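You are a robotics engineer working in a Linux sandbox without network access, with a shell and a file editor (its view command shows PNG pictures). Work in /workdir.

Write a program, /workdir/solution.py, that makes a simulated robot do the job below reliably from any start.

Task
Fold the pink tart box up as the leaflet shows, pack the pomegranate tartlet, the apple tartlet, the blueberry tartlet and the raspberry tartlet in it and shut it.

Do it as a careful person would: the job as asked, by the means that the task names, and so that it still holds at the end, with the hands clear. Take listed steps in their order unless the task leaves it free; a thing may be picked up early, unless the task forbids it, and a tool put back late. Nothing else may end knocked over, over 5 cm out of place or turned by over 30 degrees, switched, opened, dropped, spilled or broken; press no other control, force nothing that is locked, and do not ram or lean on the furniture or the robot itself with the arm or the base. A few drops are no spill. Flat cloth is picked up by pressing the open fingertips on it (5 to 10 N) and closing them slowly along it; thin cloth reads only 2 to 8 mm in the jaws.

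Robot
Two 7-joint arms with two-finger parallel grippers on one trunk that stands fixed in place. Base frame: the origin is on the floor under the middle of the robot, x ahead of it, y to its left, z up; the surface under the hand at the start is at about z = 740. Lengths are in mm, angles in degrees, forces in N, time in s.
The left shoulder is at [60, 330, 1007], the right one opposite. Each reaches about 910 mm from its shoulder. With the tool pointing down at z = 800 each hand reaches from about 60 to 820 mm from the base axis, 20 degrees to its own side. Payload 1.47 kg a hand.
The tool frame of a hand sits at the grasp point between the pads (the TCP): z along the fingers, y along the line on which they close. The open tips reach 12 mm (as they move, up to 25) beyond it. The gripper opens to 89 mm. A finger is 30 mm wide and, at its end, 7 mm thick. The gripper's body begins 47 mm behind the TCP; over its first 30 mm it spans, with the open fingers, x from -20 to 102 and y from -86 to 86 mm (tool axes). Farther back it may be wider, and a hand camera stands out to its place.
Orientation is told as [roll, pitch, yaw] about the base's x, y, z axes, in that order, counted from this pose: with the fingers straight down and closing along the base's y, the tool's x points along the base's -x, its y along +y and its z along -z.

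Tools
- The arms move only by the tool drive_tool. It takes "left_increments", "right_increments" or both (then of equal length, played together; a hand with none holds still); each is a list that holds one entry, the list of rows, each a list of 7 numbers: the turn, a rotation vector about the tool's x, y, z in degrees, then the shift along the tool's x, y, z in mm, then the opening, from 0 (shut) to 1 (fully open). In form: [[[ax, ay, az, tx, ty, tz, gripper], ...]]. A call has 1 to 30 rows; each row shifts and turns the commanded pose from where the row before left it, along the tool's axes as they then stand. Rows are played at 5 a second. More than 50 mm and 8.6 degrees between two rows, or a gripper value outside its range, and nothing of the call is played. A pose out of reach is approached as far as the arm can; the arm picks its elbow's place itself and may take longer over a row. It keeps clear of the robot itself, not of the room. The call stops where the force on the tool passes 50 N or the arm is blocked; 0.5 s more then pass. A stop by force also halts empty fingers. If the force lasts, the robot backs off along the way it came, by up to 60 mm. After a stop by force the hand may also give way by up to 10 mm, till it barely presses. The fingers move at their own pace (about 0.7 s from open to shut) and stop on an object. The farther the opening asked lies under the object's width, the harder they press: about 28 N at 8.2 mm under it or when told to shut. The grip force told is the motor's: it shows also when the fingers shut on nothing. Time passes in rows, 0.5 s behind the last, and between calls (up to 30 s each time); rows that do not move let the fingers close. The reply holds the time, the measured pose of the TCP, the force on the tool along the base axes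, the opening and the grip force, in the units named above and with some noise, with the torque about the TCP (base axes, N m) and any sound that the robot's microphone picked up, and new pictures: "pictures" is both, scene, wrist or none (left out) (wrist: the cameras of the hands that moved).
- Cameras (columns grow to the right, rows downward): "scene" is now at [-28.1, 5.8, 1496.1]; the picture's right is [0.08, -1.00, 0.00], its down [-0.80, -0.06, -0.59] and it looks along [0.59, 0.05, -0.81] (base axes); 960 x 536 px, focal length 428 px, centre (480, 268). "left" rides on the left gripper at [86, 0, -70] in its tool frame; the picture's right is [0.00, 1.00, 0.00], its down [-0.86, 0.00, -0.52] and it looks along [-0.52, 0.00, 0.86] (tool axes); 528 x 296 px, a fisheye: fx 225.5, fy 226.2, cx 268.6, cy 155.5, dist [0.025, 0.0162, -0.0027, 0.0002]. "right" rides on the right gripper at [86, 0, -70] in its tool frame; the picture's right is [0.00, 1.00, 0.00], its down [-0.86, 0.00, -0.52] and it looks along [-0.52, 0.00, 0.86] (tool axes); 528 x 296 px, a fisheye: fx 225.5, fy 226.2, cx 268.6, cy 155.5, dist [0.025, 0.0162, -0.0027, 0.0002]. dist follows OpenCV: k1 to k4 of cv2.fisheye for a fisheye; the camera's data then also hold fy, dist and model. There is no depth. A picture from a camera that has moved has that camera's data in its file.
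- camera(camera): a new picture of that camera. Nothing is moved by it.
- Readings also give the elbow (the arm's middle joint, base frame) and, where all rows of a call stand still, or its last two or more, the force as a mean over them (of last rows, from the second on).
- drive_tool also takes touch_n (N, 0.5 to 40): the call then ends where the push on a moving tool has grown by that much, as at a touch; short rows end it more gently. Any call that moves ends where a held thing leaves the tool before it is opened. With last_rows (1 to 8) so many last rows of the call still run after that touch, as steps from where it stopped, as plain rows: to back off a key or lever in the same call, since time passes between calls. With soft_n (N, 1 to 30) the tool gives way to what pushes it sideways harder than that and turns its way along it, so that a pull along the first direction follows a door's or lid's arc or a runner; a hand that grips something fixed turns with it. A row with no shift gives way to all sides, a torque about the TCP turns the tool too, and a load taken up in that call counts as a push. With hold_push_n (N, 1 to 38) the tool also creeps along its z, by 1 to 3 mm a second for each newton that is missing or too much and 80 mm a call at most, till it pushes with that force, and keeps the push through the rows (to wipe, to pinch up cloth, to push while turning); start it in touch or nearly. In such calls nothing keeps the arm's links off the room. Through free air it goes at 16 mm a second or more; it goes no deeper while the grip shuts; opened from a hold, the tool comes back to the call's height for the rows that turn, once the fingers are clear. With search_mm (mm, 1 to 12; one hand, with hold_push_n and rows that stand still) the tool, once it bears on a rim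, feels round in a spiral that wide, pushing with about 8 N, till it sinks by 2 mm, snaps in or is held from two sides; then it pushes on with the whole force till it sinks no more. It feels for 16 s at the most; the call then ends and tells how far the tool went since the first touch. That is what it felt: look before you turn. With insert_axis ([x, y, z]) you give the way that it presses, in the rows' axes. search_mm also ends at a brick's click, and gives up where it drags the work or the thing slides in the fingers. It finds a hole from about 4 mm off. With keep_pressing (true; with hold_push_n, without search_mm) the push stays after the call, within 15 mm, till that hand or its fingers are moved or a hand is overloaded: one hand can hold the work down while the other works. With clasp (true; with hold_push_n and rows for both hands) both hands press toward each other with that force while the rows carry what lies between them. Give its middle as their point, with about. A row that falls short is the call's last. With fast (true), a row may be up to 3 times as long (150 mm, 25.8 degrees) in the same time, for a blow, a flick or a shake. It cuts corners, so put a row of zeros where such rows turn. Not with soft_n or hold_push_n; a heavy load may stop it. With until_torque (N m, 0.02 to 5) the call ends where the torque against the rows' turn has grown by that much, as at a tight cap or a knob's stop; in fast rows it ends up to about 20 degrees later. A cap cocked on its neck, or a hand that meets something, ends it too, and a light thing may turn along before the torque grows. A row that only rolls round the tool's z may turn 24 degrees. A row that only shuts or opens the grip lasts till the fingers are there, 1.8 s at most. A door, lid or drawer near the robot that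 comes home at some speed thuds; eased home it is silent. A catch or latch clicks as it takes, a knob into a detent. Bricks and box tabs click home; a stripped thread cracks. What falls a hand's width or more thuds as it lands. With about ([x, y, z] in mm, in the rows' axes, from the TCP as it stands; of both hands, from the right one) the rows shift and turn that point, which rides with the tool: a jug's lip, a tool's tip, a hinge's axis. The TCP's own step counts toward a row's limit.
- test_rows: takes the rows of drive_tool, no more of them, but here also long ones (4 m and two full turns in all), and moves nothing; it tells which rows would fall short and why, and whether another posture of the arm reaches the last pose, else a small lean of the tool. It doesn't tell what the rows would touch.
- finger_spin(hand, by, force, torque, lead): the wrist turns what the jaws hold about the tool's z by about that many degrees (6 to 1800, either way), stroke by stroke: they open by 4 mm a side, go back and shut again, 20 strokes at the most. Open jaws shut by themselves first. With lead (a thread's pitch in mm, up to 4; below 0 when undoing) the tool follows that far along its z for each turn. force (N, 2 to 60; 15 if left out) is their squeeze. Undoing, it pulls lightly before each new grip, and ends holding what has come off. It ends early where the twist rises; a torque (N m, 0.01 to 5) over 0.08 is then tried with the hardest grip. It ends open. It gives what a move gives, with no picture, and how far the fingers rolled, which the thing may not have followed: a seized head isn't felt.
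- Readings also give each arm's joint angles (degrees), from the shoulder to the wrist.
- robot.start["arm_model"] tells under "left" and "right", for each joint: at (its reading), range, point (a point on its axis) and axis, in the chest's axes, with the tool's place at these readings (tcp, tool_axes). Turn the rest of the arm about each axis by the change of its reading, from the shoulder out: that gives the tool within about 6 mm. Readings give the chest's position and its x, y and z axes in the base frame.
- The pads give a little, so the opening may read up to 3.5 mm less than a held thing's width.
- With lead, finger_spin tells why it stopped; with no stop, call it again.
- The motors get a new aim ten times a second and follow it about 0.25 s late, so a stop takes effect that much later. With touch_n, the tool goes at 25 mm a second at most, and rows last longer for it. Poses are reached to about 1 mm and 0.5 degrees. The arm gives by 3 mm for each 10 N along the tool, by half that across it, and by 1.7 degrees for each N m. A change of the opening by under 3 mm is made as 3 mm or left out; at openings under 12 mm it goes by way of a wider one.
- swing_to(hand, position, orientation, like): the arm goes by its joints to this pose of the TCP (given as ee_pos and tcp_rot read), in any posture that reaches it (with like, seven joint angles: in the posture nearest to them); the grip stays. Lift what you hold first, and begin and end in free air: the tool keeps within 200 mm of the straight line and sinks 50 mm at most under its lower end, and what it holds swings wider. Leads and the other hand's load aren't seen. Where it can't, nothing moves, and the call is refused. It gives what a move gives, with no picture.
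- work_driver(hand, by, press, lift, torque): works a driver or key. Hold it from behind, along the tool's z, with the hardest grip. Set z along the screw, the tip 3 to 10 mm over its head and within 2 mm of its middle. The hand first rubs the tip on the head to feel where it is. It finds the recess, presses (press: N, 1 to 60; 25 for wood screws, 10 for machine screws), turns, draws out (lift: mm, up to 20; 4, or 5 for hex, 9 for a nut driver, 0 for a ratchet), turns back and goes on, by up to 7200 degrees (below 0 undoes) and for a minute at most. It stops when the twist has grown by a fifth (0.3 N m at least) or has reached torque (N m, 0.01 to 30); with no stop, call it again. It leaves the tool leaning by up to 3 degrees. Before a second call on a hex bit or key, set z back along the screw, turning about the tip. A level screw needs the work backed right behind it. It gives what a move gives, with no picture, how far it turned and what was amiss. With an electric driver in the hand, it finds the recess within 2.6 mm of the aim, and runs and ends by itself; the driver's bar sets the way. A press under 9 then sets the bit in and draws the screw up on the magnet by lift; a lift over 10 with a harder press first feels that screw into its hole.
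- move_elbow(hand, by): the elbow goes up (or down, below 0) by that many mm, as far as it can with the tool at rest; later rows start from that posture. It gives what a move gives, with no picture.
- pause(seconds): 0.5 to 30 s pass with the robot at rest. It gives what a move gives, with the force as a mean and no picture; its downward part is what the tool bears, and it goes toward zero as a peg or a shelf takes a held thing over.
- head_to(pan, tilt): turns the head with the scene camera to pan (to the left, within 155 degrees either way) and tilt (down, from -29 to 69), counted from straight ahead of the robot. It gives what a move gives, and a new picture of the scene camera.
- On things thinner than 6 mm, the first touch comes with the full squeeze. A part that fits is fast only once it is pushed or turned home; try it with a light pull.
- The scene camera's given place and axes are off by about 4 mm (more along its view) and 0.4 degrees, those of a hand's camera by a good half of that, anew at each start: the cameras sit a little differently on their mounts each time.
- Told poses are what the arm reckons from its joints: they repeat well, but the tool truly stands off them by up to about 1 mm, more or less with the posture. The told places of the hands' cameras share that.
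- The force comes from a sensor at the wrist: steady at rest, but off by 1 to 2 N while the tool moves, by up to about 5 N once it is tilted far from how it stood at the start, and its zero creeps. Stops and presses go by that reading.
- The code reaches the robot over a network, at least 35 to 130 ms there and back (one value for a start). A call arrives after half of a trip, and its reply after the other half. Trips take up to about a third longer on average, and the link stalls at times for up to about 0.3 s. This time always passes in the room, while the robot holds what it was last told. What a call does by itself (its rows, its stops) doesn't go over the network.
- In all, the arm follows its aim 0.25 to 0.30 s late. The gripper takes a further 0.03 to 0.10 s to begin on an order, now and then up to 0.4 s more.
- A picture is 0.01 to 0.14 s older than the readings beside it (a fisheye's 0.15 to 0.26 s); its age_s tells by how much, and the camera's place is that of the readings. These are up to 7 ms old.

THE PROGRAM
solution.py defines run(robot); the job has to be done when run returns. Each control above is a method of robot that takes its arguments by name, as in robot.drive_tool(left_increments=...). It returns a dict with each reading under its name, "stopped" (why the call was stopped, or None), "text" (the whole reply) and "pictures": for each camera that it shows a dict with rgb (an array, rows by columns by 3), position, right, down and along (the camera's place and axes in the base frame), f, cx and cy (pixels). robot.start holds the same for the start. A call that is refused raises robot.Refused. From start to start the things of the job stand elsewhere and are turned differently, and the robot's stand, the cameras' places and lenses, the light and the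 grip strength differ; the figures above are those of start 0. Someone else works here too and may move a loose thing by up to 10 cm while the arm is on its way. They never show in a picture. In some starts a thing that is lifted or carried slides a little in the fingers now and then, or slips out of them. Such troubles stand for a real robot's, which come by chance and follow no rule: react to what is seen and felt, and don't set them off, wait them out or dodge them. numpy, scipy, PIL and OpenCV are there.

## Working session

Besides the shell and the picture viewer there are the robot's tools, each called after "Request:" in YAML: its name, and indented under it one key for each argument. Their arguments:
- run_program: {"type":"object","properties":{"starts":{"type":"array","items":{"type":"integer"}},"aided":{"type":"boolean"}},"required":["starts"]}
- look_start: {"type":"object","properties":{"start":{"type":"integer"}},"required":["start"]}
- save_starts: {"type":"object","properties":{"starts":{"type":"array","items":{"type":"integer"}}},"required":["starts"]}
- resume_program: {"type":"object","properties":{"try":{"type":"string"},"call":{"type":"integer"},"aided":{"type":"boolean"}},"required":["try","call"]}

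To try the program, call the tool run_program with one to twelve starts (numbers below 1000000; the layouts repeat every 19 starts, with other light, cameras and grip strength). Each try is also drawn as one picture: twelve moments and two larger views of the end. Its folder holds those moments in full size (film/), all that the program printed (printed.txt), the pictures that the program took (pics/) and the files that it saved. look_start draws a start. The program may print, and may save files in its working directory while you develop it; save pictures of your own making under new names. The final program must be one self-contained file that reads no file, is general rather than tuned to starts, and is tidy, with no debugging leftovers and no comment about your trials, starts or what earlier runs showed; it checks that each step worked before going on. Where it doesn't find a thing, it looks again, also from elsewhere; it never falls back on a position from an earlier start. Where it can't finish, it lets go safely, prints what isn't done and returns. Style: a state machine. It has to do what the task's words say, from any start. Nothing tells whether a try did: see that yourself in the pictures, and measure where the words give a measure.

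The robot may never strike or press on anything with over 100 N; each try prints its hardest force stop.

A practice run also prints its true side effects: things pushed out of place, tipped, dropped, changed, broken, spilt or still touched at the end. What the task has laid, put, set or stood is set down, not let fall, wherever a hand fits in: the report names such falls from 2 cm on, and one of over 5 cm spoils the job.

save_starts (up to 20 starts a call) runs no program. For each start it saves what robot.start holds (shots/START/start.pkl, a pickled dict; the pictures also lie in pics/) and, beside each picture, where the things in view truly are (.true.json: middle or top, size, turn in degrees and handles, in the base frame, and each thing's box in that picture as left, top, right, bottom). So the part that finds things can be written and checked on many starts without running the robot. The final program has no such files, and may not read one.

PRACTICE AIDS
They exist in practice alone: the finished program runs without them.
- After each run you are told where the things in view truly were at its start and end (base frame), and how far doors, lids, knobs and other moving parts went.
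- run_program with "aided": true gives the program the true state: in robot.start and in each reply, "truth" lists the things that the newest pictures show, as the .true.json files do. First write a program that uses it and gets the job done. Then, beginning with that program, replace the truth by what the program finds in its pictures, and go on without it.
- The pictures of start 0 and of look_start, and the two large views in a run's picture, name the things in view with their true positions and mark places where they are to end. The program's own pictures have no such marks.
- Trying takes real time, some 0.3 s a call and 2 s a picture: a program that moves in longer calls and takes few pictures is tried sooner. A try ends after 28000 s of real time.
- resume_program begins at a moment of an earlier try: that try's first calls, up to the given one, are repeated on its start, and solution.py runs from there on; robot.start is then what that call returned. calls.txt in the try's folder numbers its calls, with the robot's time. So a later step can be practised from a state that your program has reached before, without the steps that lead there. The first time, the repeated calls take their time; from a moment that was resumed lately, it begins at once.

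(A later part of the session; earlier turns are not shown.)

```bash
cd /workdir && sed -n 380,760p src/c_job.py
```

```text
        return self.finish if self.lid_angle() > 173 else self.shut_lid

    def finish(self):
        for hand in (LEFT, RIGHT):
            self.park(hand)

    # ------------------------------------------------------------ parts of the folding steps

    def first_below(self, sides, part, angle):
        return next((side for side in sides if self.folds[named(side, part)] < angle), None)

    def lid_angle(self):
        return self.folds['back'] + self.folds['lid']

    def again(self, task):
        """How often this has been tried before, counting to three."""
        self.tries[task] += 1
        return min(self.tries[task] - 1, 3)

    def work_place(self, from_edge):
        near_edge, right_edge = self.corner
        return Frame(min(max(430, near_edge + 135), self.board[0] - 205), right_edge + from_edge)

    def drag_to_edge(self, slack):
        """Drags the box with open fingertips unless it lies well enough; tells whether it did."""
        arms, box, goal = self.arms, self.box, self.work_place(108)
        off = box.origin - goal.origin
        if abs(off[0]) < slack + 3 and abs(off[1]) < slack and abs(box.yaw) < 0.4 * slack:
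            return False
        self.let_go()
        self.stand_by(RIGHT)
        arms.move(LEFT, [box.aim((0, 50, 75), tool(), OPEN)] * 3)
        arms.press(LEFT, box.aim((0, 50, 4), tool(), OPEN), 12)
        height = arms.aim[LEFT].position[2]
        # On the spot, the play of the fingers swallows the first degrees of a turn.
        twist = box.yaw + np.clip(box.yaw, -4, 4) * np.interp(np.linalg.norm(off), (8, 20), (1, 0))
        for share in (1 / 3, 2 / 3, 1):
            self.box = Frame(*(box.origin - share * off)[:2], box.yaw - share * twist)
            aim = self.box.aim((0, 50, 3), tool(), OPEN)
            aim.position[2] = height
            arms.move(LEFT, [aim, aim], step=12, hold_push_n=12, keep_pressing=True)
            height = arms.aim[LEFT].position[2]
        arms.lift(LEFT, 75)
        return True

    def fold_ear(self, hand, part):
        """Folds the next ear at this hand's end of the box; tells whether there was one to fold."""
        side = self.first_below((NEAR, FAR), part, 76)
        if not side:
            return False
        box, end, again = self.box, END[hand], self.again(named(side, part))
        way = [box.aim((side * 124, end * 70, z), leaning(hand, side)) for z in (80, 14, 14)]
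        angles = (*range(-20, 141, 20), *[160 + 2 * again] * (10 + 15 * again), 130, 100, 75, 55)
        way += [on_ear(box, hand, side, angle) for angle in angles]
        with self.checked(hand, end * 170, {named(side, part): 87, named(side, 'side'): 88}):
            self.arms.move(hand, way + [box.aim((side * 45, end * 120, 80), leaning(hand, side))], step=30)
        return True

    def hold_base(self, hand, y):
        """One hand bears down on the base; the other stands by and looks where the box has come to lie."""
        for _ in range(3):
            if self.holder == hand and np.linalg.norm(self.box.local(self.arms.tip(hand)) - (0, y, 3)) < 16:
                return
            self.let_go()
            self.stand_by(OTHER[hand])
            self.look(hand, END[hand] * 60, height=280)
            self.arms.move(hand, [self.box.aim((0, y, 75), leaning(hand))])
            self.holder = hand
            self.arms.press(hand, self.box.aim((0, y, 3), leaning(hand)), 27)
            self.look(OTHER[hand], END[hand] * -170)
        raise Mishap('the box does not stay under the hand')

    def close_on_front(self):
        jaws = lambda z, opening: self.box.aim((0, FRONT_WALL, z), tool(), opening)
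        self.arms.move(RIGHT, [jaws(85, AJAR), jaws(85, AJAR), jaws(20, AJAR)] + [jaws(20, 2)] * 4)
        if not 7 < self.arms.opening(RIGHT) < 14:
            raise Mishap('the front wall is not in the jaws')

    def grip_front(self):
        """Takes the front wall in the right hand and puts the box square and well onto the table."""
        if self.arms.gripping:
            return
        self.let_go()
        self.close_on_front()
        self.holder = self.arms.gripping = RIGHT
        self.place_box(self.work_place(155))
        self.arms.move(RIGHT, [self.box.aim((0, FRONT_WALL, 20), tool(), 2)] * 2, step=20)

    def reach_under(self, x, y, axes, run_up=40):
        """Tips the box so that the lid leaves the table, and slips the left fingers under it."""
        self.grip_front()
        arms, box = self.arms, self.box
        arms.move(LEFT, [box.aim((x, y + run_up, 120), axes)])
        arms.raise_elbow(LEFT)
        arms.move(LEFT, [box.aim((x, y + run_up, 7), axes)])
        arms.move(RIGHT, [box.pitched(angle).aim((0, FRONT_WALL, 20), tool(), 2) for angle in (3, 6, 8, 8, 8)])
        arms.move(LEFT, [box.aim((x, y, 7), axes)], step=20)
        arms.move(RIGHT, [box.pitched(angle).aim((0, FRONT_WALL, 19), tool(), 2) for angle in (5, 2, 0, 0)])

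    def pin_lid(self, x):
        """Presses the lid onto the table, which bends up whatever lies on the left fingers."""
        self.let_go(stand_by=False)
        self.arms.move(RIGHT, [self.box.aim((x, 203, z), tool(28)) for z in (80, 30)])
        self.arms.move(RIGHT, [self.box.aim((x, 203, 10), tool(28))], step=10)
        self.holder = RIGHT
        self.arms.press(RIGHT, self.box.aim((x, 203, 4), tool(28)), 28)

    def swing_lid_up(self, reach, radius, angle):
        with self.checked(LEFT, 300, {'back': 32, 'lid': 4}, height=390):
            self.reach_under(0, reach, tool(-35), run_up=375 - reach)
            angles = (*np.linspace(10, angle, 19), *[angle] * 12, *np.linspace(angle - 7, 25, 10))
            self.arms.move(LEFT, [under_lid(self.box, a, radius) for a in angles]
                           + [self.box.aim((0, y, z), tool(-20)) for y, z in ((365, 120), (350, 280))])

    # ------------------------------------------------------------ parts of the packing step

    @staticmethod
    def around(place, z, axes, opening):
        """The pads round a tartlet at place, with their middle z above the table."""
        return Aim(vec(place[0], place[1], TABLE + z) - 10 * axes[:, 2], axes, opening)

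    def clearance(self, place, heading):
        """How far the open fingers round place keep from the box's walls and the other tartlets."""
        corners = np.array([(x, y, 0) for x in (-15, 15) for y in (-40, 40)] + [(0, -40, 0), (0, 40, 0)])
        corners = place + corners @ turn('z', heading).T
        from_walls = np.abs(np.abs(self.box.local(corners)[:, :2]) / (0.866, 0.883)).max(axis=1) - 100
        gaps = [(from_walls * (-1 if self.inside_box(place) else 1)).min() - 4]
        return min(gaps + [np.linalg.norm((corners - other)[:, :2], axis=1).min() - 27 for other in self.tartlets.values()])

    def grasp_axes(self, hand, place, lean):
        """Leaning outward from the shoulder, as far as that leaves room for the fingers."""
        headings = range(-75, 76, 5)
        return tool(0, lean, max(headings, key=lambda a: min(self.clearance(place, a), 8) - abs(a - bearing(hand, place)) / 30))

    def slot_axes(self, slot, lean):
        """The jaws open along a diagonal, between the neighbours."""
        return self.box.axes @ tool(0, lean, 45 * np.sign(slot[0] * slot[1]))

    def plan_carry(self, place, slots):
        """The least lean, and the hand and slot for it, with which the whole way is within reach."""
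        entry = self.box.point((self.ENTRY[0][0], 35, 0))
        for lean in range(10, 31, 2):
            for slot in slots:
                for hand in (RIGHT, LEFT):
                    way = [(place, self.grasp_axes(hand, place, lean)), (entry, tool(0, lean, bearing(hand, entry))),
                           (self.box.point((*slot, 0)), self.slot_axes(slot, lean))]
                    wrists = [wrist(self.around(spot, 60, axes, 0)) for spot, axes in way]
                    if np.linalg.norm(np.subtract(wrists, SHOULDER[hand]), axis=1).max() < 690:
                        return lean, hand, slot
        raise Mishap('a tartlet is out of reach')

    def pick(self, name, place, hand, lean):
        """Takes a tartlet with a light grip, unless the looks on the way down show that it has been moved."""
        arms = self.arms
        self.park(OTHER[hand])
        self.rise(hand, 220)
        for z in (225, 95):
            axes = self.grasp_axes(hand, place, lean)
            arms.move(hand, [self.around(place, z, axes, 78)] * 3)
            before, place = place, self.locate(hand, name, place)
            if np.linalg.norm((place - before)[:2]) > 15:
                self.tartlets[name] = place
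                return False
        arms.move(hand, [self.around(place, 70, axes, 68)] * 2)
        if arms.move(hand, [self.around(place, place[2] - TABLE + 20, axes, 68)], step=5, touch_n=4):
            raise Mishap(f'the fingers met something beside the {name} tartlet')
        arms.set_opening(hand, 60)
        arms.set_opening(hand, 46.5, rows=4)
        arms.gripping = hand
        arms.move(hand, [self.around(place, 67, axes, 46.5)] * 2, step=12)
        if arms.squeeze(hand) < 0.5:
            raise Mishap(f'the {name} tartlet is not in the jaws')
        return True

    def set_into_box(self, hand, lean, slot):
        """Low along the far side of the box, clear of the raised lid, then over the wall and down to a touch."""
        arms = self.arms
        over = lambda z, opening=46.5: self.around(self.box.point((*slot, 0)), z, self.slot_axes(slot, lean), opening)
        if not self.inside_box(arms.tip(hand)):
            way = [(self.box.point((x, 35, 0)), z) for x, z in self.ENTRY]
            axes = tool(0, lean, bearing(hand, way[0][0]))
            arms.move(hand, [self.around(spot, z, axes, 46.5) for spot, z in way] + [over(80)], step=20)
        arms.move(hand, [over(71)] * 2, step=20)
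        if self.box_has_moved(hand):
            arms.lift(hand, 15)
            arms.move(hand, [over(86), over(71)], step=20)
        arms.move(hand, [over(34)], step=20)
        arms.move(hand, [over(19)], step=3, touch_n=2.5)
        arms.gripping = None
        arms.set_opening(hand, 62)
        arms.move(hand, [over(45, 62), over(130, 62)] + [over(150, 78)] * 3, step=25)

    def inside_box(self, place):
        return np.abs(self.box.local(place)[:2]).max() < 70

    # ------------------------------------------------------------ free moves

    def rise(self, hand, height):
        missing = TABLE + height - self.arms.tip(hand)[2]
        if missing > 5:
            self.arms.lift(hand, missing)

    def park(self, hand):
        aim = Frame(0, 0).aim(self.PARKED[hand][0], tool())
        if np.linalg.norm(self.arms.aim[hand].position - aim.position) > 20:
            self.rise(hand, 220)
            self.arms.move(hand, [aim])

    def free_hand_for(self, place):
        """Chooses the hand that reaches a place well, raises it and parks the other."""
        left, right = (np.linalg.norm((place - SHOULDER[hand])[:2]) for hand in (LEFT, RIGHT))
        hand = RIGHT if right < max(700, left) else LEFT
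        self.park(OTHER[hand])
        self.rise(hand, 220)
        return hand

    def stand_by(self, hand):
        """Out of the other hand's way, at its own end of the box."""
        y = 260 * END[hand]
        if self.box.local(self.arms.tip(hand))[1] / y < 0.8:
            self.rise(hand, 75)
            self.arms.move(hand, [self.box.aim((20, y, 170), tool())])

    def let_go(self, stand_by=True):
        hand, self.holder = self.holder, None
        if not hand:
            return
        if self.arms.gripping == hand:
            self.arms.gripping = None
            self.arms.set_opening(hand, AJAR)
        self.arms.lift(hand, 75)
        if stand_by:
            self.stand_by(hand)

    def clear_hands(self):
        """Sets down what is carried; the working hand draws back first, the holding hand after it."""
        arms = self.arms
        if arms.gripping and not self.holder:
            hand, arms.gripping = arms.gripping, None
            if arms.squeeze(hand) > 0.5:
                position, axes, opening = arms.aim[hand]
                arms.move(hand, [Aim(vec(*position[:2], TABLE + 26), axes, opening)], step=4, touch_n=2.5)
            arms.set_opening(hand, 62)
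        for hand in (LEFT, RIGHT):
            arms.sync(hand)
            if hand != self.holder and arms.tip(hand)[2] < TABLE + 150:
                if 2 < arms.opening(hand) < 55:
                    arms.set_opening(hand, min(arms.opening(hand) + 35, 62), rows=5)
                position, axes, opening = arms.aim[hand]
                arms.move(hand, [Aim(position - 55 * axes[:, 2], axes, opening)], step=20)
                self.rise(hand, 110)
        self.let_go()

    def recover(self):
        """After a mishap: hands clear, then a look at what has become of the box."""
        hand, y, expected = self.check or (RIGHT, -60, {})
        for attempt in range(4):
            try:
                self.clear_hands()
                if self.box:
                    self.park(OTHER[hand])
                    self.rise(hand, 250)
                    self.look(hand, y * (1, 0.6, 1.2, 0.3)[attempt], expected, height=360)
                return True
            except Mishap as mishap:
                print(f'recovering: {mishap}')
        return False

    def give_up(self, state):
        with contextlib.suppress(Mishap):
            self.clear_hands()
            self.finish()
        print(f'Not done: stopped at "{state.__name__.replace("_", " ")}"; packed: {", ".join(self.packed) or "nothing"}.')

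    # ------------------------------------------------------------ looking

    def picture(self, hand):
        return remounted(self.arms.picture(hand), self.mount.get(hand, np.zeros(6)))

    def view_from(self, hand, eye, heading=0.0):
        """A picture straight down from eye, or from as near to the robot as the arm allows."""
        axes = tool(0, 15, heading)
        self.arms.move(hand, [Aim(vec(max(eye[0], 440), *eye[1:]) - axes @ CAMERA, axes, 0.0)] * 3)
        self.arms.raise_elbow(hand)
        return self.picture(hand)

    def look(self, hand, y, expected=None, height=260, x=20):
        """Measures the box from above y. Expected holds the folds that may have changed, with a guess."""
        self.measure(self.view_from(hand, self.box.point((x, y, height))), expected or {})
        self.check = None

    @contextlib.contextmanager
    def checked(self, hand, y, expected, height=260):
        """Follows a step with a look. If the step breaks off, recover takes that look instead."""
        self.check = (hand, y, expected)
        yield
        self.look(hand, y, expected, height)

    def measure(self, picture, expected, carried=()):
        picture = dict(picture, tartlets=[*self.tartlets.values(), *carried])
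        box, folds, mismatch = find_box(picture, self.box, self.folds, expected)
        if mismatch > 0.12:
            raise Mishap('the box does not look as expected')
        self.place_box(box)
        self.folds = folds

    def place_box(self, box):
        """What has been packed goes with the box."""
        self.tartlets.update({name: box.point(self.box.local(self.tartlets[name])) for name in self.packed})
        self.box = box

    def box_has_moved(self, hand):
        """A close look, past the tartlet in the jaws. It is too rough to improve on a place that still holds."""
        before = self.box
        self.measure(self.picture(hand), {}, carried=[self.arms.tip(hand) - 7 * Z])
        moved = np.linalg.norm(self.box.origin - before.origin) > 10
        if not moved:
            self.place_box(before)
        return moved

    def search_tartlets(self, names):
        """Looks over the board, then beside it and over the box, till all of these are found."""
        places = [self.board + (0, y, 0) for y in (0, -150, 150)]
        places += [self.box.origin + (x, y, 0) for x, y in ((130, 0), (0, -140), (170, 160), (170, -120))]
        for place in places:
            picture = self.view_from(self.free_hand_for(place), vec(*place[:2], TABLE + 340))
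            self.note_tartlets(picture, place, 200)
            if all(name in self.tartlets for name in names):
                return
        raise Mishap('a tartlet is nowhere to be seen')

    def note_tartlets(self, picture, centre, reach):
        found = find_tartlets(picture, centre, reach, [self.tartlets[name] for name in self.packed])
        self.tartlets.update({name: place for name, place in found.items() if name not in self.packed})

    def locate(self, hand, name, around):
        self.note_tartlets(self.picture(hand), around, 130)
        if name not in self.tartlets:
            raise Mishap(f'the {name} tartlet is not where it was')
        return self.tartlets.pop(name)


def run(robot):
    Job(robot).run()
```

```bash
cd /workdir && cat src/b_vision.py
```

```text
# ---------------------------------------------------------------- the box as the leaflet draws it

Panel = namedtuple('Panel', 'parent hinge outward outline')  # all as they lie in the flat blank


def named(side, part):
    return ('near ' if side == NEAR else 'far ') + part


def box_panels():
    def across(parent, *half):
        outline = [*half, *[(-x, y) for x, y in reversed(half)]]
        return Panel(parent, vec(0, half[0][1], 1.5), np.sign(half[0][1]) * Y, outline)

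    panels = {
        'front': across(None, (87, -91.6), (87, -142.5)),
        'top': across('front', (86, -142.5), (86, -149.2)),
        'inner': across('top', (83.5, -149.2), (80.5, -197.3), (65, -197.3), (60, -200.3), (34, -200.3), (29, -197.3)),
        'back': across(None, (87, 91.6), (87, 142.7)),
        'lid': across('back', (82, 142.7), (82, 315.7)),
        'flap': across('lid', (78, 315.7), (65, 358)),
    }
    ear = ((89, 88.3), (136, 88.3), (136, 127), (125, 146.6), (89, 146.6))
    wing = ((82, 148), (96, 153), (109, 166), (125.3, 194), (125.3, 292.5), (82, 308.5))
    for s in (NEAR, FAR):
        side = named(s, 'side')
        panels[side] = Panel(None, vec(s * 86.6, 0, 1.5), s * X,
                             [(s * 86.6, -88.3), (s * 137.6, -88.3), (s * 137.6, 88.3), (s * 86.6, 88.3)])
        panels[named(s, 'wing')] = Panel('lid', vec(s * 82, 0, 1.5), s * X, [(s * x, y) for x, y in wing])
        for end, part in ((-1, 'front ear'), (1, 'back ear')):
            panels[named(s, part)] = Panel(side, vec(0, end * 88.3, 1.5), end * Y, [(s * x, end * y) for x, y in ear])
    return panels


def rim_points(outline):
    """An outline with points added along its long edges, which a fisheye bends."""
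    corners = np.array([(x, y, 1.5) for x, y in outline])
    return np.vstack([np.linspace(a, b, int(np.linalg.norm(b - a) / 32) + 1, endpoint=False)
                      for a, b in zip(corners, np.roll(corners, -1, axis=0))])


PANELS = box_panels()
RIMS = {name: rim_points(panel.outline) for name, panel in PANELS.items()}
BASE_RIM = rim_points(((-86.6, -91.6), (86.6, -91.6), (86.6, 91.6), (-86.6, 91.6)))


def box_plates(folds):
    """The name, mid-plane corners and normal of every panel, in the box frame, lowest panel first."""
    placed = {None: (np.eye(3), np.zeros(3))}
    plates = [('base', BASE_RIM, Z)]
    for name, (parent, hinge, outward, _) in PANELS.items():
        axes, shift = placed[parent]
        fold = turn(vec(outward[1], -outward[0], 0), folds[name])
        axes, shift = placed[name] = axes @ fold, shift + axes @ (hinge - fold @ hinge)
        plates.append((name, RIMS[name] @ axes.T + shift, axes[:, 2]))
    return sorted(plates, key=lambda plate: plate[1][:, 2].mean())


# ---------------------------------------------------------------- pictures

def project(picture, points):
    """The column and the row at which points appear."""
    offsets = points - picture['position']
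    x, y, z = (offsets @ vec(*picture[axis]) for axis in ('right', 'down', 'along'))
    radius = np.hypot(x, y) + 1e-9
    angle = np.minimum(np.arctan2(radius, z), 1.5)
    spread = angle * np.polyval([*picture['dist'][::-1], 1], angle ** 2) if 'dist' in picture else np.tan(angle)
    return np.stack([picture['cx'] + picture['f'] * spread * x / radius,
                     picture['cy'] + picture.get('fy', picture['f']) * spread * y / radius], axis=-1)


def hand_balls(hand):
    """A gripper and its wrist as a string of balls: centre and radius."""
    fingers = [((0, s * hand.opening / 2, z), r) for s in (-1, 1) for z, r in ((12, 20), (-8, 23), (-28, 28))]
    body = [((0, 0, z), 54) for z in range(-70, -330, -30)] + [(CAMERA, 35)]
    return [(hand.position + hand.axes @ offset, radius) for offset, radius in fingers + body]


def unhidden(picture, things=()):
    """The pixels that the lens lights and that neither a gripper nor a tartlet at one of things covers."""
    rows, columns = np.indices(picture['rgb'].shape[:2])
    lit = 1.13 * picture['f'] if 'dist' in picture else np.inf
    seen = np.uint8(np.hypot(columns - picture['cx'], rows - picture['cy']) < lit)
    ring = np.array([(*cos_sin(angle), 0) for angle in range(0, 360, 30)])
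    balls = [ball for hand in picture['hands'] for ball in hand_balls(hand)]
    for centre, radius in balls + [(place + 18 * Z, 31) for place in things]:
        ray = centre - picture['position']
        if ray @ picture['along'] > radius:
            rim = centre + radius * ring @ np.linalg.svd(ray[None])[2][[1, 2, 0]]
            cv2.fillConvexPoly(seen, np.int32(np.round(project(picture, rim))), 0)
    return seen


def balanced(picture):
    """The picture with its colour cast taken out, judged from the grey things in it."""
    rgb = np.float32(picture['rgb']) + 2
    plain = rgb[(rgb.sum(axis=2) > 100) & (rgb.max(axis=2) < 1.3 * rgb.min(axis=2))]
    return dict(picture, rgb=rgb / np.median(plain / plain[:, 1:2], axis=0) if len(plain) else rgb)


def pinkness(picture):
    """The share of each pixel that a face of the card covers, whatever the light."""
    red, green, blue = cv2.split(balanced(picture)['rgb'])
    tint, light = red + 0.8 * blue - 1.8 * green, red + green + blue
    hue = cv2.blur(tint / (light + 25), (3, 3))
    card = (hue > 0.07) & (red > 1.2 * green) & (red < 2.6 * green)
    level = np.median(hue[card]) if card.any() else 1.0
    core = cv2.erode(np.float32(card & (hue > 0.65 * level)), np.ones((3, 3)))
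    weight = cv2.GaussianBlur(core, (0, 0), 1.5) + 1e-3
    nearby = (cv2.GaussianBlur(core * tint, (0, 0), 1.5) + 1e-3 * 255) / weight
    return np.clip(np.where(core > 0, 1.3 * tint / light / level, 1.1 * tint / nearby - 0.05), 0, 1)


def draw_box(picture, box, folds):
    """The pinkness that is expected of the box. The cut edges of standing panels are not pink."""
    rows, columns = picture['rgb'].shape[:2]
    canvas, eye = np.zeros((2 * rows, 2 * columns), np.uint8), box.local(picture['position'])
    plates = box_plates(folds)
    halves = [normal * 1.5 * np.sign((eye - rim[0]) @ normal) for _, rim, normal in plates]
    points = np.vstack([rim + s * half for (_, rim, _), half in zip(plates, halves) for s in (1, -1)])
    pixels, first = np.int32(32 * project(picture, box.point(points)) + 8), 0
    for name, rim, normal in plates:
        face, rear = pixels[first:first + 2 * len(rim)].reshape(2, -1, 2)
        first += 2 * len(rim)
        if abs(normal[2]) < 0.95:
            shade = 255 * (name in ('front', 'top', 'back', 'lid'))
            for strip in np.stack([face, rear, np.roll(rear, 1, axis=0), np.roll(face, 1, axis=0)], axis=1):
                cv2.fillConvexPoly(canvas, strip, shade, cv2.LINE_8, 4)
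        cv2.fillPoly(canvas, [face], 255, cv2.LINE_8, 4)
    return np.float32(cv2.resize(canvas, (columns, rows), interpolation=cv2.INTER_AREA)) / 255


class TopView:
    """A picture resampled onto a level plane: rows run along the frame's X, columns along its Y."""

    def __init__(self, picture, frame, low, high, pitch, height=0.0):
        self.frame, self.low, self.pitch, self.height = frame, vec(*low), pitch, height
        x, y = np.meshgrid(np.arange(low[0], high[0], pitch), np.arange(low[1], high[1], pitch), indexing='ij')
        self.pixels = np.float32(project(picture, frame.point(np.dstack([x, y, np.full_like(x, height)]))))
        self.seen = self.resample(unhidden(picture)) > 0.99
        self.rgb = self.resample(balanced(picture)['rgb']) + 4

    def resample(self, image):
        return cv2.remap(np.float32(image), self.pixels, None, cv2.INTER_LINEAR)

    def place(self, row, column):
        return self.frame.point((*(self.low + self.pitch * vec(row, column)), self.height))


# ---------------------------------------------------------------- finding things

Fit = namedtuple('Fit', 'box folds mismatch')


def search_box(picture, guess, folds, reach, turns):
    """The likeliest place of the box within reach of the guess, to a few millimetres."""
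    view = TopView(picture, guess, (-240 - reach, -280 - reach), (240 + reach, 440 + reach), 4)
    pink = np.float32(view.seen * (view.resample(pinkness(picture)) - 0.4))
    margin, best = int(reach / 4), (-np.inf,)
    for yaw in guess.yaw + np.arange(-turns, turns + 1, 2.5):
        shape = view.resample(draw_box(picture, Frame(*guess.origin[:2], yaw), folds))[margin:-margin, margin:-margin]
        _, score, _, (column, row) = cv2.minMaxLoc(cv2.matchTemplate(pink, shape, cv2.TM_CCORR))
        best = max(best, (score / (shape.sum() + 1), row, column, yaw))
    _, row, column, yaw = best
    return Frame(*guess.point((4 * (row - margin), 4 * (column - margin), 0))[:2], yaw)


class Match:
    """Compares drawings of the box with a picture, in the part of it round a first drawing."""

    def __init__(self, picture, box, folds):
        self.seen = unhidden(picture, picture.get('tartlets', ()))
        self.pink = pinkness(picture) * self.seen
        self.near = cv2.dilate(draw_box(picture, box, folds), np.ones((61, 61))) * self.seen > 0

    def residual(self, drawing, blur):
        return cv2.GaussianBlur(drawing * self.seen - self.pink, (0, 0), blur)[self.near] / 2.5

    def mismatch(self, drawing):
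        """The area that does not match, as a share of the drawing; 1 if too little of it is in sight."""
        area = drawing[self.near].sum()
        return np.square(drawing - self.pink)[self.near].sum() / area if area > 2500 else 1.0


def descend(residual, values, blur, probes):
    """Gauss-Newton steps, with the slopes taken over the probes' lengths."""
    probes, current = probes * blur, residual(values, blur)
    for _ in range(5):
        slopes = np.array([residual(values + half, blur) - residual(values - half, blur) for half in np.diag(probes) / 2])
        step = -probes * np.linalg.solve(slopes @ slopes.T, slopes @ current)
        trials = [(residual(values + size * step, blur), size) for size in (0, 0.5, 1, 2, 4)]
        current, size = min(trials, key=lambda trial: trial[0] @ trial[0])
        values = values + size * step
        if np.abs(size * step / probes).max() < 0.1:
            break
    return values


def fit_box(picture, guess, folds, expected=None):
    """Moves the box till its drawing matches the picture. The folds in expected are sought between
    their last and their expected angle and somewhat beyond; the others only give a little."""
    expected, names = expected or {}, list(folds)
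    match = Match(picture, guess, {**folds, **expected})
    start = vec(*guess.origin[:2], guess.yaw, *{**folds, **expected}.values())
    doubt = vec(15, 15, 5, *[15 + abs(expected[name] - folds[name]) / 4 if name in expected else 2 for name in names])

    def drawing(values):
        return draw_box(picture, Frame(*values[:3]), dict(zip(names, values[3:])))

    def residual(values, blur):
        return np.r_[match.residual(drawing(values), blur), (values - start) / doubt]

    values, probes = start, vec(1.5, 1.5, 0.6, *[3] * len(names))
    for blur in (3.0, 1.5, 0.8):
        for name in expected:
            low, high = sorted((folds[name], expected[name]))
            chosen = np.arange(len(values)) == 3 + names.index(name)
            angles = np.arange(max(low - 45, -60 if 'ear' in name else -15), high + 35, 3)
            trials = [values] + [np.where(chosen, angle, values) for angle in angles]
            values = min(trials, key=lambda trial: np.square(residual(trial, 1.5)).sum())
        values = descend(residual, values, blur, probes)
    fitted = {name: values[3 + names.index(name)] for name in expected}
    return Fit(Frame(*values[:3]), {**folds, **fitted}, match.mismatch(drawing(values)))


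def find_box(picture, last, folds, expected):
    """Fits the box where it was last. While it matches poorly, tries where a search suggests, and both
    again from the folds as they were."""
    fits = []
    for before, after in ((folds, expected), ({**folds, **expected}, {name: folds[name] for name in expected})):
        for search in (False, True):
            guess = search_box(picture, last, {**before, **after}, 140, 35) if search else last
            fits.append(fit_box(picture, guess, before, after))
            if fits[-1].mismatch < 0.035:
                return fits[-1]
    return min(fits, key=lambda fit: fit.mismatch)


def remounted(picture, error):
    """The picture with its camera shifted by error[:3] and turned by error[3:], in its own axes."""
    axes = np.array([picture[axis] for axis in ('right', 'down', 'along')], float).T
    right, down, along = (axes @ Rotation.from_rotvec(error[3:], degrees=True).as_matrix()).T
    return dict(picture, position=picture['position'] + axes @ error[:3], right=right, down=down, along=along)


def mount_error(pictures, box):
    """How a hand's camera sits off its told place, from pictures of the flat blank with the hand turned."""
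    flat = dict.fromkeys(PANELS, 0.0)
    matches = [Match(picture, box, flat) for picture in pictures]

    def drawings(values):
        return [draw_box(remounted(picture, values[:6]), Frame(*values[6:]), flat) for picture in pictures]

    def residual(values, blur):
        parts = [match.residual(drawing, blur) for match, drawing in zip(matches, drawings(values))]
        return np.concatenate(parts + [values[:3] / 2.5, values[3:6] / 0.25])

    values = np.r_[np.zeros(6), box.origin[:2], box.yaw]
    for blur in (4.0, 2.0, 1.0):
        values = descend(residual, values, blur, vec(1.5, 1.5, 3, 0.3, 0.3, 0.5, 1.5, 1.5, 0.5))
    if np.linalg.norm(values[:3]) > 12 or max(map(Match.mismatch, matches, drawings(values))) > 0.05:
        raise Mishap('the blank did not lie still between two pictures')
    return values[:6]


def find_table(picture, corner, reach):
    """The table's near right corner, as that of a bright quadrant, within reach of a guess."""
    view = TopView(picture, Frame(*corner), (-reach, -reach), (reach + 260, reach + 400), 2)
    level = np.log(cv2.blur(view.rgb.sum(axis=2), (3, 3)))
    unsure = cv2.dilate(np.uint8((view.resample(pinkness(picture)) > 0.5) | ~view.seen), np.ones((7, 7), np.uint8)) > 0
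    rise = [np.where(unsure, 0.05, np.clip(np.roll(level, -1, axis) - np.roll(level, 1, axis), -0.8, 0.8))
            for axis in (0, 1)]
    score = cv2.blur(rise[0], (200, 1), anchor=(0, 0)) + cv2.blur(rise[1], (1, 125), anchor=(0, 0))
    column, row = cv2.minMaxLoc(score[2:reach, 2:reach])[3]
    return view.place(row + 2, column + 2)[:2]


def find_board(picture, box):
    """The middle of the long wooden board behind the blank."""
    view = TopView(picture, Frame(*box.origin[:2]), (0, -520), (520, 520), 4, height=8)
    red, green, blue = cv2.split(np.log(view.rgb))
    wood = np.clip((red + green) / 2 - blue, 0, 0.5) * view.seen
    _, score, _, (column, row) = cv2.minMaxLoc(cv2.blur(wood, (91, 17)) - cv2.blur(wood, (109, 35)))
    return view.place(row, column) if score > 0.06 else None


# In logs: red over green and green over blue, in the middle and in the band of fruit round it;
# the band's light over the rim's; the spread of red over green in the fruit.
TARTLETS = {'pomegranate': (0.74, -0.05, 0.61, 0.05, -0.41, 0.18), 'apple': (0.43, 0.2, 0.38, 0.25, 0.01, 0.17),
            'blueberry': (0.04, -0.06, 0.02, -0.16, -0.44, 0.05), 'raspberry': (0.53, 0.28, 0.76, 0.17, -0.42, 0.35)}


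def find_tartlets(picture, centre, reach, taken=()):
    """The middle of the foot of each tartlet within reach of centre: a disc of fruit in a yellow rim.
    Whatever stands at one of the taken places is left out."""
    size, level = 24, 28
    view = TopView(picture, Frame(*centre[:2]), (-reach - 40,) * 2, (reach + 40,) * 2, 1.5, height=level)
    red, green, blue = cv2.split(np.log(view.rgb))
    across, along = np.mgrid[-size:size + 1, -size:size + 1] * view.pitch
    radius, direction = np.hypot(across, along), np.arctan2(across, along)
    disc, middle, band, rim, ground = ((low <= radius) & (radius < high)
                                       for low, high in ((0, 17.5), (0, 8), (8, 16), (20, 25), (30, 36)))

    def mean(image, part):
        return cv2.filter2D(image, -1, np.float32(part / part.sum()))

    fruit = np.clip(red - 2 * green + blue, -0.3, 0.6)
    arcs = [mean(green - blue, rim & (np.cos(direction - a) > 0.7)) for a in np.arange(8) * np.pi / 4]
    score = (mean(fruit, disc) - mean(fruit, rim)) * (np.sort(arcs, axis=0)[1] > 0.2)
    score, candidates = score[size:-size, size:-size].copy(), []
    while score.max() > 0.11:
        column, row = cv2.minMaxLoc(score)[3]
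        cv2.circle(score, (column, row), 28, 0, -1)
        patch = np.s_[row:row + 2 * size + 1, column:column + 2 * size + 1]
        warm, yellow, light = (red - green)[patch], (green - blue)[patch], np.log(view.rgb[patch].sum(axis=2))
        looks = vec(*[image[part].mean() for part in (middle, band) for image in (warm, yellow)],
                    light[band].mean() - light[rim].mean(), warm[disc].std())
        doubt, name = min((np.linalg.norm(looks - usual), name) for name, usual in TARTLETS.items())
        floor = 8 if yellow[ground].mean() > 0.14 else 0  # on the wooden board or not
        ray = view.place(row + size, column + size) - picture['position']
        top = picture['position'] + ray * (1 + (floor + 21 - level) / ray[2])
        known = any(np.linalg.norm((top - place)[:2]) < 25 for place in taken)
        if doubt < 0.7 and view.seen[patch][rim].mean() > 0.99 and not known:
            candidates.append((doubt, name, vec(top[0], top[1], TABLE + floor)))
    return {name: place for _, name, place in sorted(candidates, key=lambda candidate: -candidate[0])}
```

```bash
cd /workdir && cat dev/stress.py dev/hook.py dev/aid.py dev/t.sh dev/s.sh dev/ed.py dev/mk.sh; ls runs | tail -30
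```

```text
# ---- stress scenarios (development only): faults are injected into the program's own moves and beliefs
PLACES = {0: (473, -86), 1: (458, -23), 2: (455, -11), 4: (450, 39), 5: (338, 87), 6: (427, -1), 10: (529, -48), 11: (453, -51), 15: (397, -37), 16: (402, 68), 17: (345, -110), 18: (391, -182)}
PLAN = {0: 'ajar drop160', 1: 'notuck tart_empty', 2: 'drop70 blank', 4: 'drop100 front', 5: 'boxA roll', 6: 'boxB slipwall', 10: 'tart_edge wing', 11: 'drop130',
        15: 'shutstop hold', 16: 'dropslot lock', 17: 'boxC ear', 18: 'moveout'}
PLAN.update(globals().get('REPLAN', {}))
TODO = set(); N = Counter()
def fire(name):
    if name in TODO: TODO.remove(name); print('!! INJECT', name); return True
def shifted(box, x, y, yaw=0): return Frame(*box.point((x, y, 0))[:2], box.yaw + yaw)
_job_run = Job.run
def _r(self):
    _note(self.arms.robot.start); c = TRUTH['pink tart box']['centre'][:2]
    TODO.update(PLAN[min(PLACES, key=lambda k: np.hypot(*np.subtract(PLACES[k], c)))].split()); print('!! PLAN', *TODO); _job_run(self)
Job.run = _r
def state(): 
    import inspect; return [f.function for f in inspect.stack()]
_mt = Arms.move_together
def _move(self, ways, step=40.0, **o):
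    S = state(); job = self.job; hand = next(iter(ways)); way = ways[hand]
    def stop(why): raise Mishap('injected ' + why)
    if 'recover' in S: return _mt(self, ways, step, **o)
    if 'set_into_box' in S and len(way) == 4 and len(job.packed) == 1:
        for x, z in ((160, 67), (130, 86), (100, 86), (70, 86), (-20, 80)):
            if fire(f'drop{x}' if x > 0 else 'dropslot'):
                last = job.around(job.box.point((x, 35 if x > 0 else 5, 0)), z, way[0].axes, 46.5)
                _mt(self, {hand: way[:1 + (x < 160) + (x < 130) * 0] + [last]}, step); _mt(self, {hand: [last._replace(opening=60)] * 4}); stop('drop')
    if 'set_into_box' in S and len(way) == 4 and len(job.packed) == 0 and fire('moveout'):
        spot = job.box.point((150, -40, 0)); at = lambda z, op: job.around(spot, z, way[0].axes, op)
        _mt(self, {hand: [way[0], at(67, 46.5), at(21, 46.5)]}, 12); _mt(self, {hand: [at(21, 62)] * 4}); stop('moveout')
    if 'shut_lid' in S and hand == RIGHT and len(way) == 12:
        if fire('shutstop'): stop('stop')
        if fire('ajar'):
            self.lift(LEFT, 120); raise Skip
        if 'notuck' in TODO: return _mt(self, {hand: way[:2]}, step)
    if 'shut_lid' in S and len(ways) == 2 and fire('notuck'): ways = {LEFT: ways[LEFT]}
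    if 'roll_front' in S and len(way) == 2 and 24 < way[0].opening < 26 and fire('roll'): stop('stop')
    if 'lock_front' in S and 'hold_push_n' in o and fire('lock'): stop('stop')
    if 'fold_wings' in S and len(way) > 25 and fire('wing'): _mt(self, {hand: way[:10]}, step); stop('stop')
    if 'fold_ear' in S and len(way) > 20 and hand == LEFT and fire('ear'): _mt(self, {hand: way[:9]}, step); stop('stop')
    if 'reach_under' in S and 'fold_flap' in S and hand == RIGHT and len(way) == 4 and fire('slipwall'): _mt(self, {hand: [self.aim[hand]._replace(opening=20)] * 3}); stop('slip')
    return _mt(self, ways, step, **o)
Arms.move_together = _move
class Skip(Exception): pass
_shut = Job.shut_lid
def _sl(self):
    try: return _shut(self)
    except Skip: return self.check_lid
_sl.__name__ = 'shut_lid'; Job.shut_lid = _sl
_sib0 = Job.set_into_box
def _sib2(self, hand, lean, slot):
    for name, n, off in (('boxA', 1, (45, -45, 5)), ('boxB', 2, (-40, 60, -8)), ('boxC', 0, (-20, -80, 0))):
        if len(self.packed) == n and fire(name): self.place_box(shifted(self.box, *off))
    _sib0(self, hand, lean, slot)
Job.set_into_box = _sib2
_loc = Job.locate
def _l(self, hand, name, around):
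    p = _loc(self, hand, name, around)
    for what, off in (('tart_empty', (-75, 0, 0)), ('tart_edge', (0, 24, 0))):
        if what in TODO and name == 'apple' and 'pick' in state():
            N[what] += 1
            if N[what] == 3: fire(what)
            return p + off
    return p
Job.locate = _l
_drag = Job.drag_to_edge
def _d(self, slack):
    if fire('blank'): self.box = shifted(self.box, 60, -70, 12)
    return _drag(self, slack)
Job.drag_to_edge = _d
_grip = Job.grip_front
def _g(self):
    if fire('front'): self.box = shifted(self.box, 30, 45)
    _grip(self)
Job.grip_front = _g
_look = Job.look
def _k(self, hand, y, expected=None, height=260, x=20):
    _look(self, hand, y, expected, height, x)
    if height == 280 and 'fold_back_ears' in state() and fire('hold'): self.box = shifted(self.box, 50, 40)
Job.look = _k


# ======================= development hooks (not part of the final program)
import builtins, pickle, time
np.set_printoptions(precision=1, suppress=True, linewidth=220)
def print(*a, **k):
    with open('log.txt', 'a') as f: builtins.print(*a, file=f, **k)
TRUTH = {}
CALLS = [0]
def _note(rep):
    t = rep.get('truth')
    if t:
        for x in (t['things'] if isinstance(t, dict) else t): TRUTH[x['name']] = dict(x, at=CALLS[0])
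_STD = ('clock', 'left_', 'right_', 'chest', 'head', 'left joints', 'right joints', 'stops so')
_call = Arms.call
def _logged(self, control, **arguments):
    if not CALLS[0]: _note(self.robot.start)
    CALLS[0] += 1
    rep = _call(self, control, **arguments); _note(rep)
    hands = [h for h in (LEFT, RIGHT) if h + '_increments' in arguments or arguments.get('hand') == h]
    extra = [l[:170] for l in rep.get('text', '').split('\n') if control != 'camera' and l.strip() and not l.startswith(_STD)]
    B = getattr(getattr(self, 'job', None), 'box', None) or Frame(0, 0)
    s = ''
    rep_, rep = rep, self.reading
    for h in hands:
        m = self.measured(h)
        s += f" {h[0].upper()} {B.local(m.position + m.axes[:, 2] * tip_length(m.opening))} F{vec(*rep[h + '_ft_force']) @ B.axes} o{rep[h + '_opening']}/{rep[h + '_finger_force']}"
        s += f" e{rep[h + '_elbow'][2]:.0f}"
        if extra or control in ('swing_to', 'move_elbow'): s += f" j{np.round(rep[h + '_joint angles']).astype(int).tolist()}" + (f" by{arguments['by']:.0f}" if 'by' in arguments else '')
    if control != 'camera': print(f"  #{CALLS[0]} t{rep['clock']:.0f} {control[:5]}{s}", *extra)
    return rep_
Arms.call = _logged
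SHORT = {'left lid wing': 'near wing', 'right lid wing': 'far wing', 'lid': 'lid', 'lid flap': 'flap', 'back wall': 'back', 'front wall': 'front', 'wall top': 'top', 'inner wall': 'inner',
         'left side': 'near side', 'right side': 'far side', 'left back ear': 'near back ear', 'right back ear': 'far back ear', 'left front ear': 'near front ear', 'right front ear': 'far front ear'}
def true_folds(): return {v: TRUTH['pink tart box ' + k]['now'] for k, v in SHORT.items() if 'pink tart box ' + k in TRUTH}
def abbr(n): return ''.join(w[0] for w in n.split()).upper() if ' ' in n else n
def dump(name, obj):
    with open(name, 'wb') as f: pickle.dump(obj, f)

# ---- aided stand-ins: the truth overrides estimates that are far off; every look is dumped
LOOKS = []
OVERRIDE = False
def _state_logger(name):
    f = getattr(Job, name)
    def g(self):
        self.arms.job = self
        print(f'== {name} t{self.arms.reading["clock"]:.0f} #{CALLS[0]}')
        if hasattr(self.arms.robot, 'tag'): self.arms.robot.tag = name
        with open('states.pkl', 'ab') as sf: pickle.dump((name, CALLS[0], {k: ((*v.origin[:2], v.yaw) if k == 'box' and v else v) for k, v in vars(self).items() if k != 'arms'}, {h: tuple(a) for h, a in self.arms.aim.items()}, self.arms.clicks, self.arms.gripping), sf)
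        if name == STOP_AT: raise SystemExit
        return f(self)
    g.__name__ = name; setattr(Job, name, g)
STOP_AT = None
for _n in ('survey calibrate find_row place_blank start_sides set_sides fold_front_ears fold_back_ears square_sides bend_front roll_front lock_front '
           'raise_back lay_lid fold_flap fold_wings open_lid pack shut_lid check_lid finish recover').split(): _state_logger(_n)
def _save(**k):
    LOOKS.append(k)
    with open('looks.pkl', 'ab') as f: pickle.dump(k, f)
def _fresh(name): return name in TRUTH and TRUTH[name]['at'] == CALLS[0]
_measure = Job.measure
_find_box = find_box
LAST = [None]
def find_box(*a):
    LAST[0] = _find_box(*a); return LAST[0]
def _aided_measure(self, picture, expected, carried=()):
    before = (self.box.origin[0], self.box.origin[1], self.box.yaw), dict(self.folds)
    tf = {v: TRUTH['pink tart box ' + k]['now'] for k, v in SHORT.items() if _fresh('pink tart box ' + k)}
    b = TRUTH.get('pink tart box') if _fresh('pink tart box') else None
    ok = cv2.imencode('.png', picture['rgb'])[1]
    _save(kind='box', call=CALLS[0], picture=dict(picture, rgb=ok, hands=[tuple(h) for h in picture['hands']]), before=before, expected=expected, things=[*self.tartlets.values(), *carried], folds=tf, box=b)
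    try: _measure(self, picture, expected, carried)
    except Mishap as e:
        print('   MEASURE FAILED', e, LAST[0] and LAST[0].mismatch)
        if not (OVERRIDE and b): raise
    s = f'   box {self.box.origin[:2]} {self.box.yaw:.1f} m{LAST[0].mismatch * 100 if LAST[0] else 0:.0f}'
    if b:
        e = self.box.origin[:2] - b['centre'][:2]; ey = self.box.yaw - b['yaw']; s += f' err {e} {ey:.1f} tilt {b["tilt"]}'
        if OVERRIDE and (np.abs(e).max() > 4 or abs(ey) > 1.5) and len(self.mount) == 2: self.box = Frame(*b['centre'][:2], b['yaw']); s += ' OVERRIDE'
    for k in self.folds:
        t = tf.get(k)
        if k in expected or (t is not None and abs(t - self.folds[k]) > 6): s += f' {abbr(k)}={self.folds[k]:.0f}' + (f'/{t:.0f}' if t is not None else '')
        if OVERRIDE and k in expected and t is not None and abs(t - self.folds[k]) > 4: self.folds[k] = t; s += '!'
    print(s)
Job.measure = _aided_measure
_find_tartlets = find_tartlets
def find_tartlets(picture, centre, reach, taken=()):
    found = _find_tartlets(picture, centre, reach, taken); T = {n: TRUTH[n + ' tartlet'] for n in TARTLETS if _fresh(n + ' tartlet')}
    _save(kind='tartlets', call=CALLS[0], picture=dict(picture, rgb=cv2.imencode('.png', picture['rgb'])[1], hands=[tuple(h) for h in picture['hands']]), centre=centre, reach=reach, truth=T)
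    print('   tartlets', *[f"{n[0]}{p - (0, 0, TABLE)}" + (f"e{(p - T[n]['centre'])[:2]}" if n in T else '') for n, p in found.items()], 'missing', [n[0] for n in T if n not in found])
    if OVERRIDE:
        for n, t in T.items():
            if n not in found or np.abs((found[n] - t['centre'])[:2]).max() > 8: found[n] = vec(*t['centre'][:2], t['foot_top_z'][0])
    return found
_mount_error = mount_error
def mount_error(pictures, box):
    _save(kind='mount', pictures=[dict(p, rgb=cv2.imencode('.png', p['rgb'])[1], hands=[tuple(h) for h in p['hands']]) for p in pictures], before=(*box.origin[:2], box.yaw), box=TRUTH.get('pink tart box'))
    e = _mount_error(pictures, box); print('   mount', np.round(e, 2).tolist()); return e
_find_table = find_table
def find_table(picture, corner, reach):
    c = _find_table(picture, corner, reach); print('   corner', c); return c
_run = run
def run(robot):
    try: _run(robot)
    except SystemExit: pass
    print('END', {abbr(k): v for k, v in true_folds().items()})
#!/bin/bash
# troubles only
cd /workdir; for d in runs/$1*; do echo "--- $d"; grep -v '^  #' $d/log.txt | grep -vE '^==|^   (box|tartlets|corner|mount)|^END|^The box is' | cut -c1-150 | uniq -c | head -${2:-6}
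grep '^  #' $d/log.txt | grep 'j\[' | grep -vE 'swing|as was asked|click, click$|move_ .*by[0-9]*$|left the tool' | cut -c1-230 | head -${2:-6}; done
#!/bin/bash
# summary of a run's log: states, looks, stops
cd /workdir; for d in runs/$1*; do echo $d; grep -v '^  #' $d/log.txt | sed 's/  */ /g' | awk '/^==/{printf "\n%s ",$0; next}{printf "|%s",$0}' | sed 's/== //; s/ tilt 0//g; s/\[ /[/g; s/ \]/]/g; s/box \[[^]]*\] [-0-9.]* //g' | cut -c1-${2:-230} | sed -n "${3:-1,\$}p"; echo; done
"""tiny editing helpers"""
class F:
    def __init__(s, p): s.p = '/workdir/' + p; s.s = open(s.p).read()
    def sub(s, a, b, n=1):
        assert s.s.count(a) == n, (s.s.count(a), a); s.s = s.s.replace(a, b); return s
    def between(s, a, b, new):
        i = s.s.index(a); j = s.s.index(b, i); s.s = s.s[:i] + new + s.s[j:]; return s
    def save(s): open(s.p, 'w').write(s.s)
#!/bin/bash
# concatenates the given files into solution.py
cd /workdir; cat "$@" > solution.py; python3 -m py_compile solution.py
033_start141
033_start142
033_start144
033_start145
033_start146
033_start147
034_start152
034_start153
034_start154
034_start156
034_start157
034_start158
034_start162
034_start163
034_start167
034_start168
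034_start169
034_start170
035_start171
035_start172
035_start173
035_start175
035_start176
035_start177
035_start181
035_start182
035_start186
035_start187
035_start188
035_start189
```

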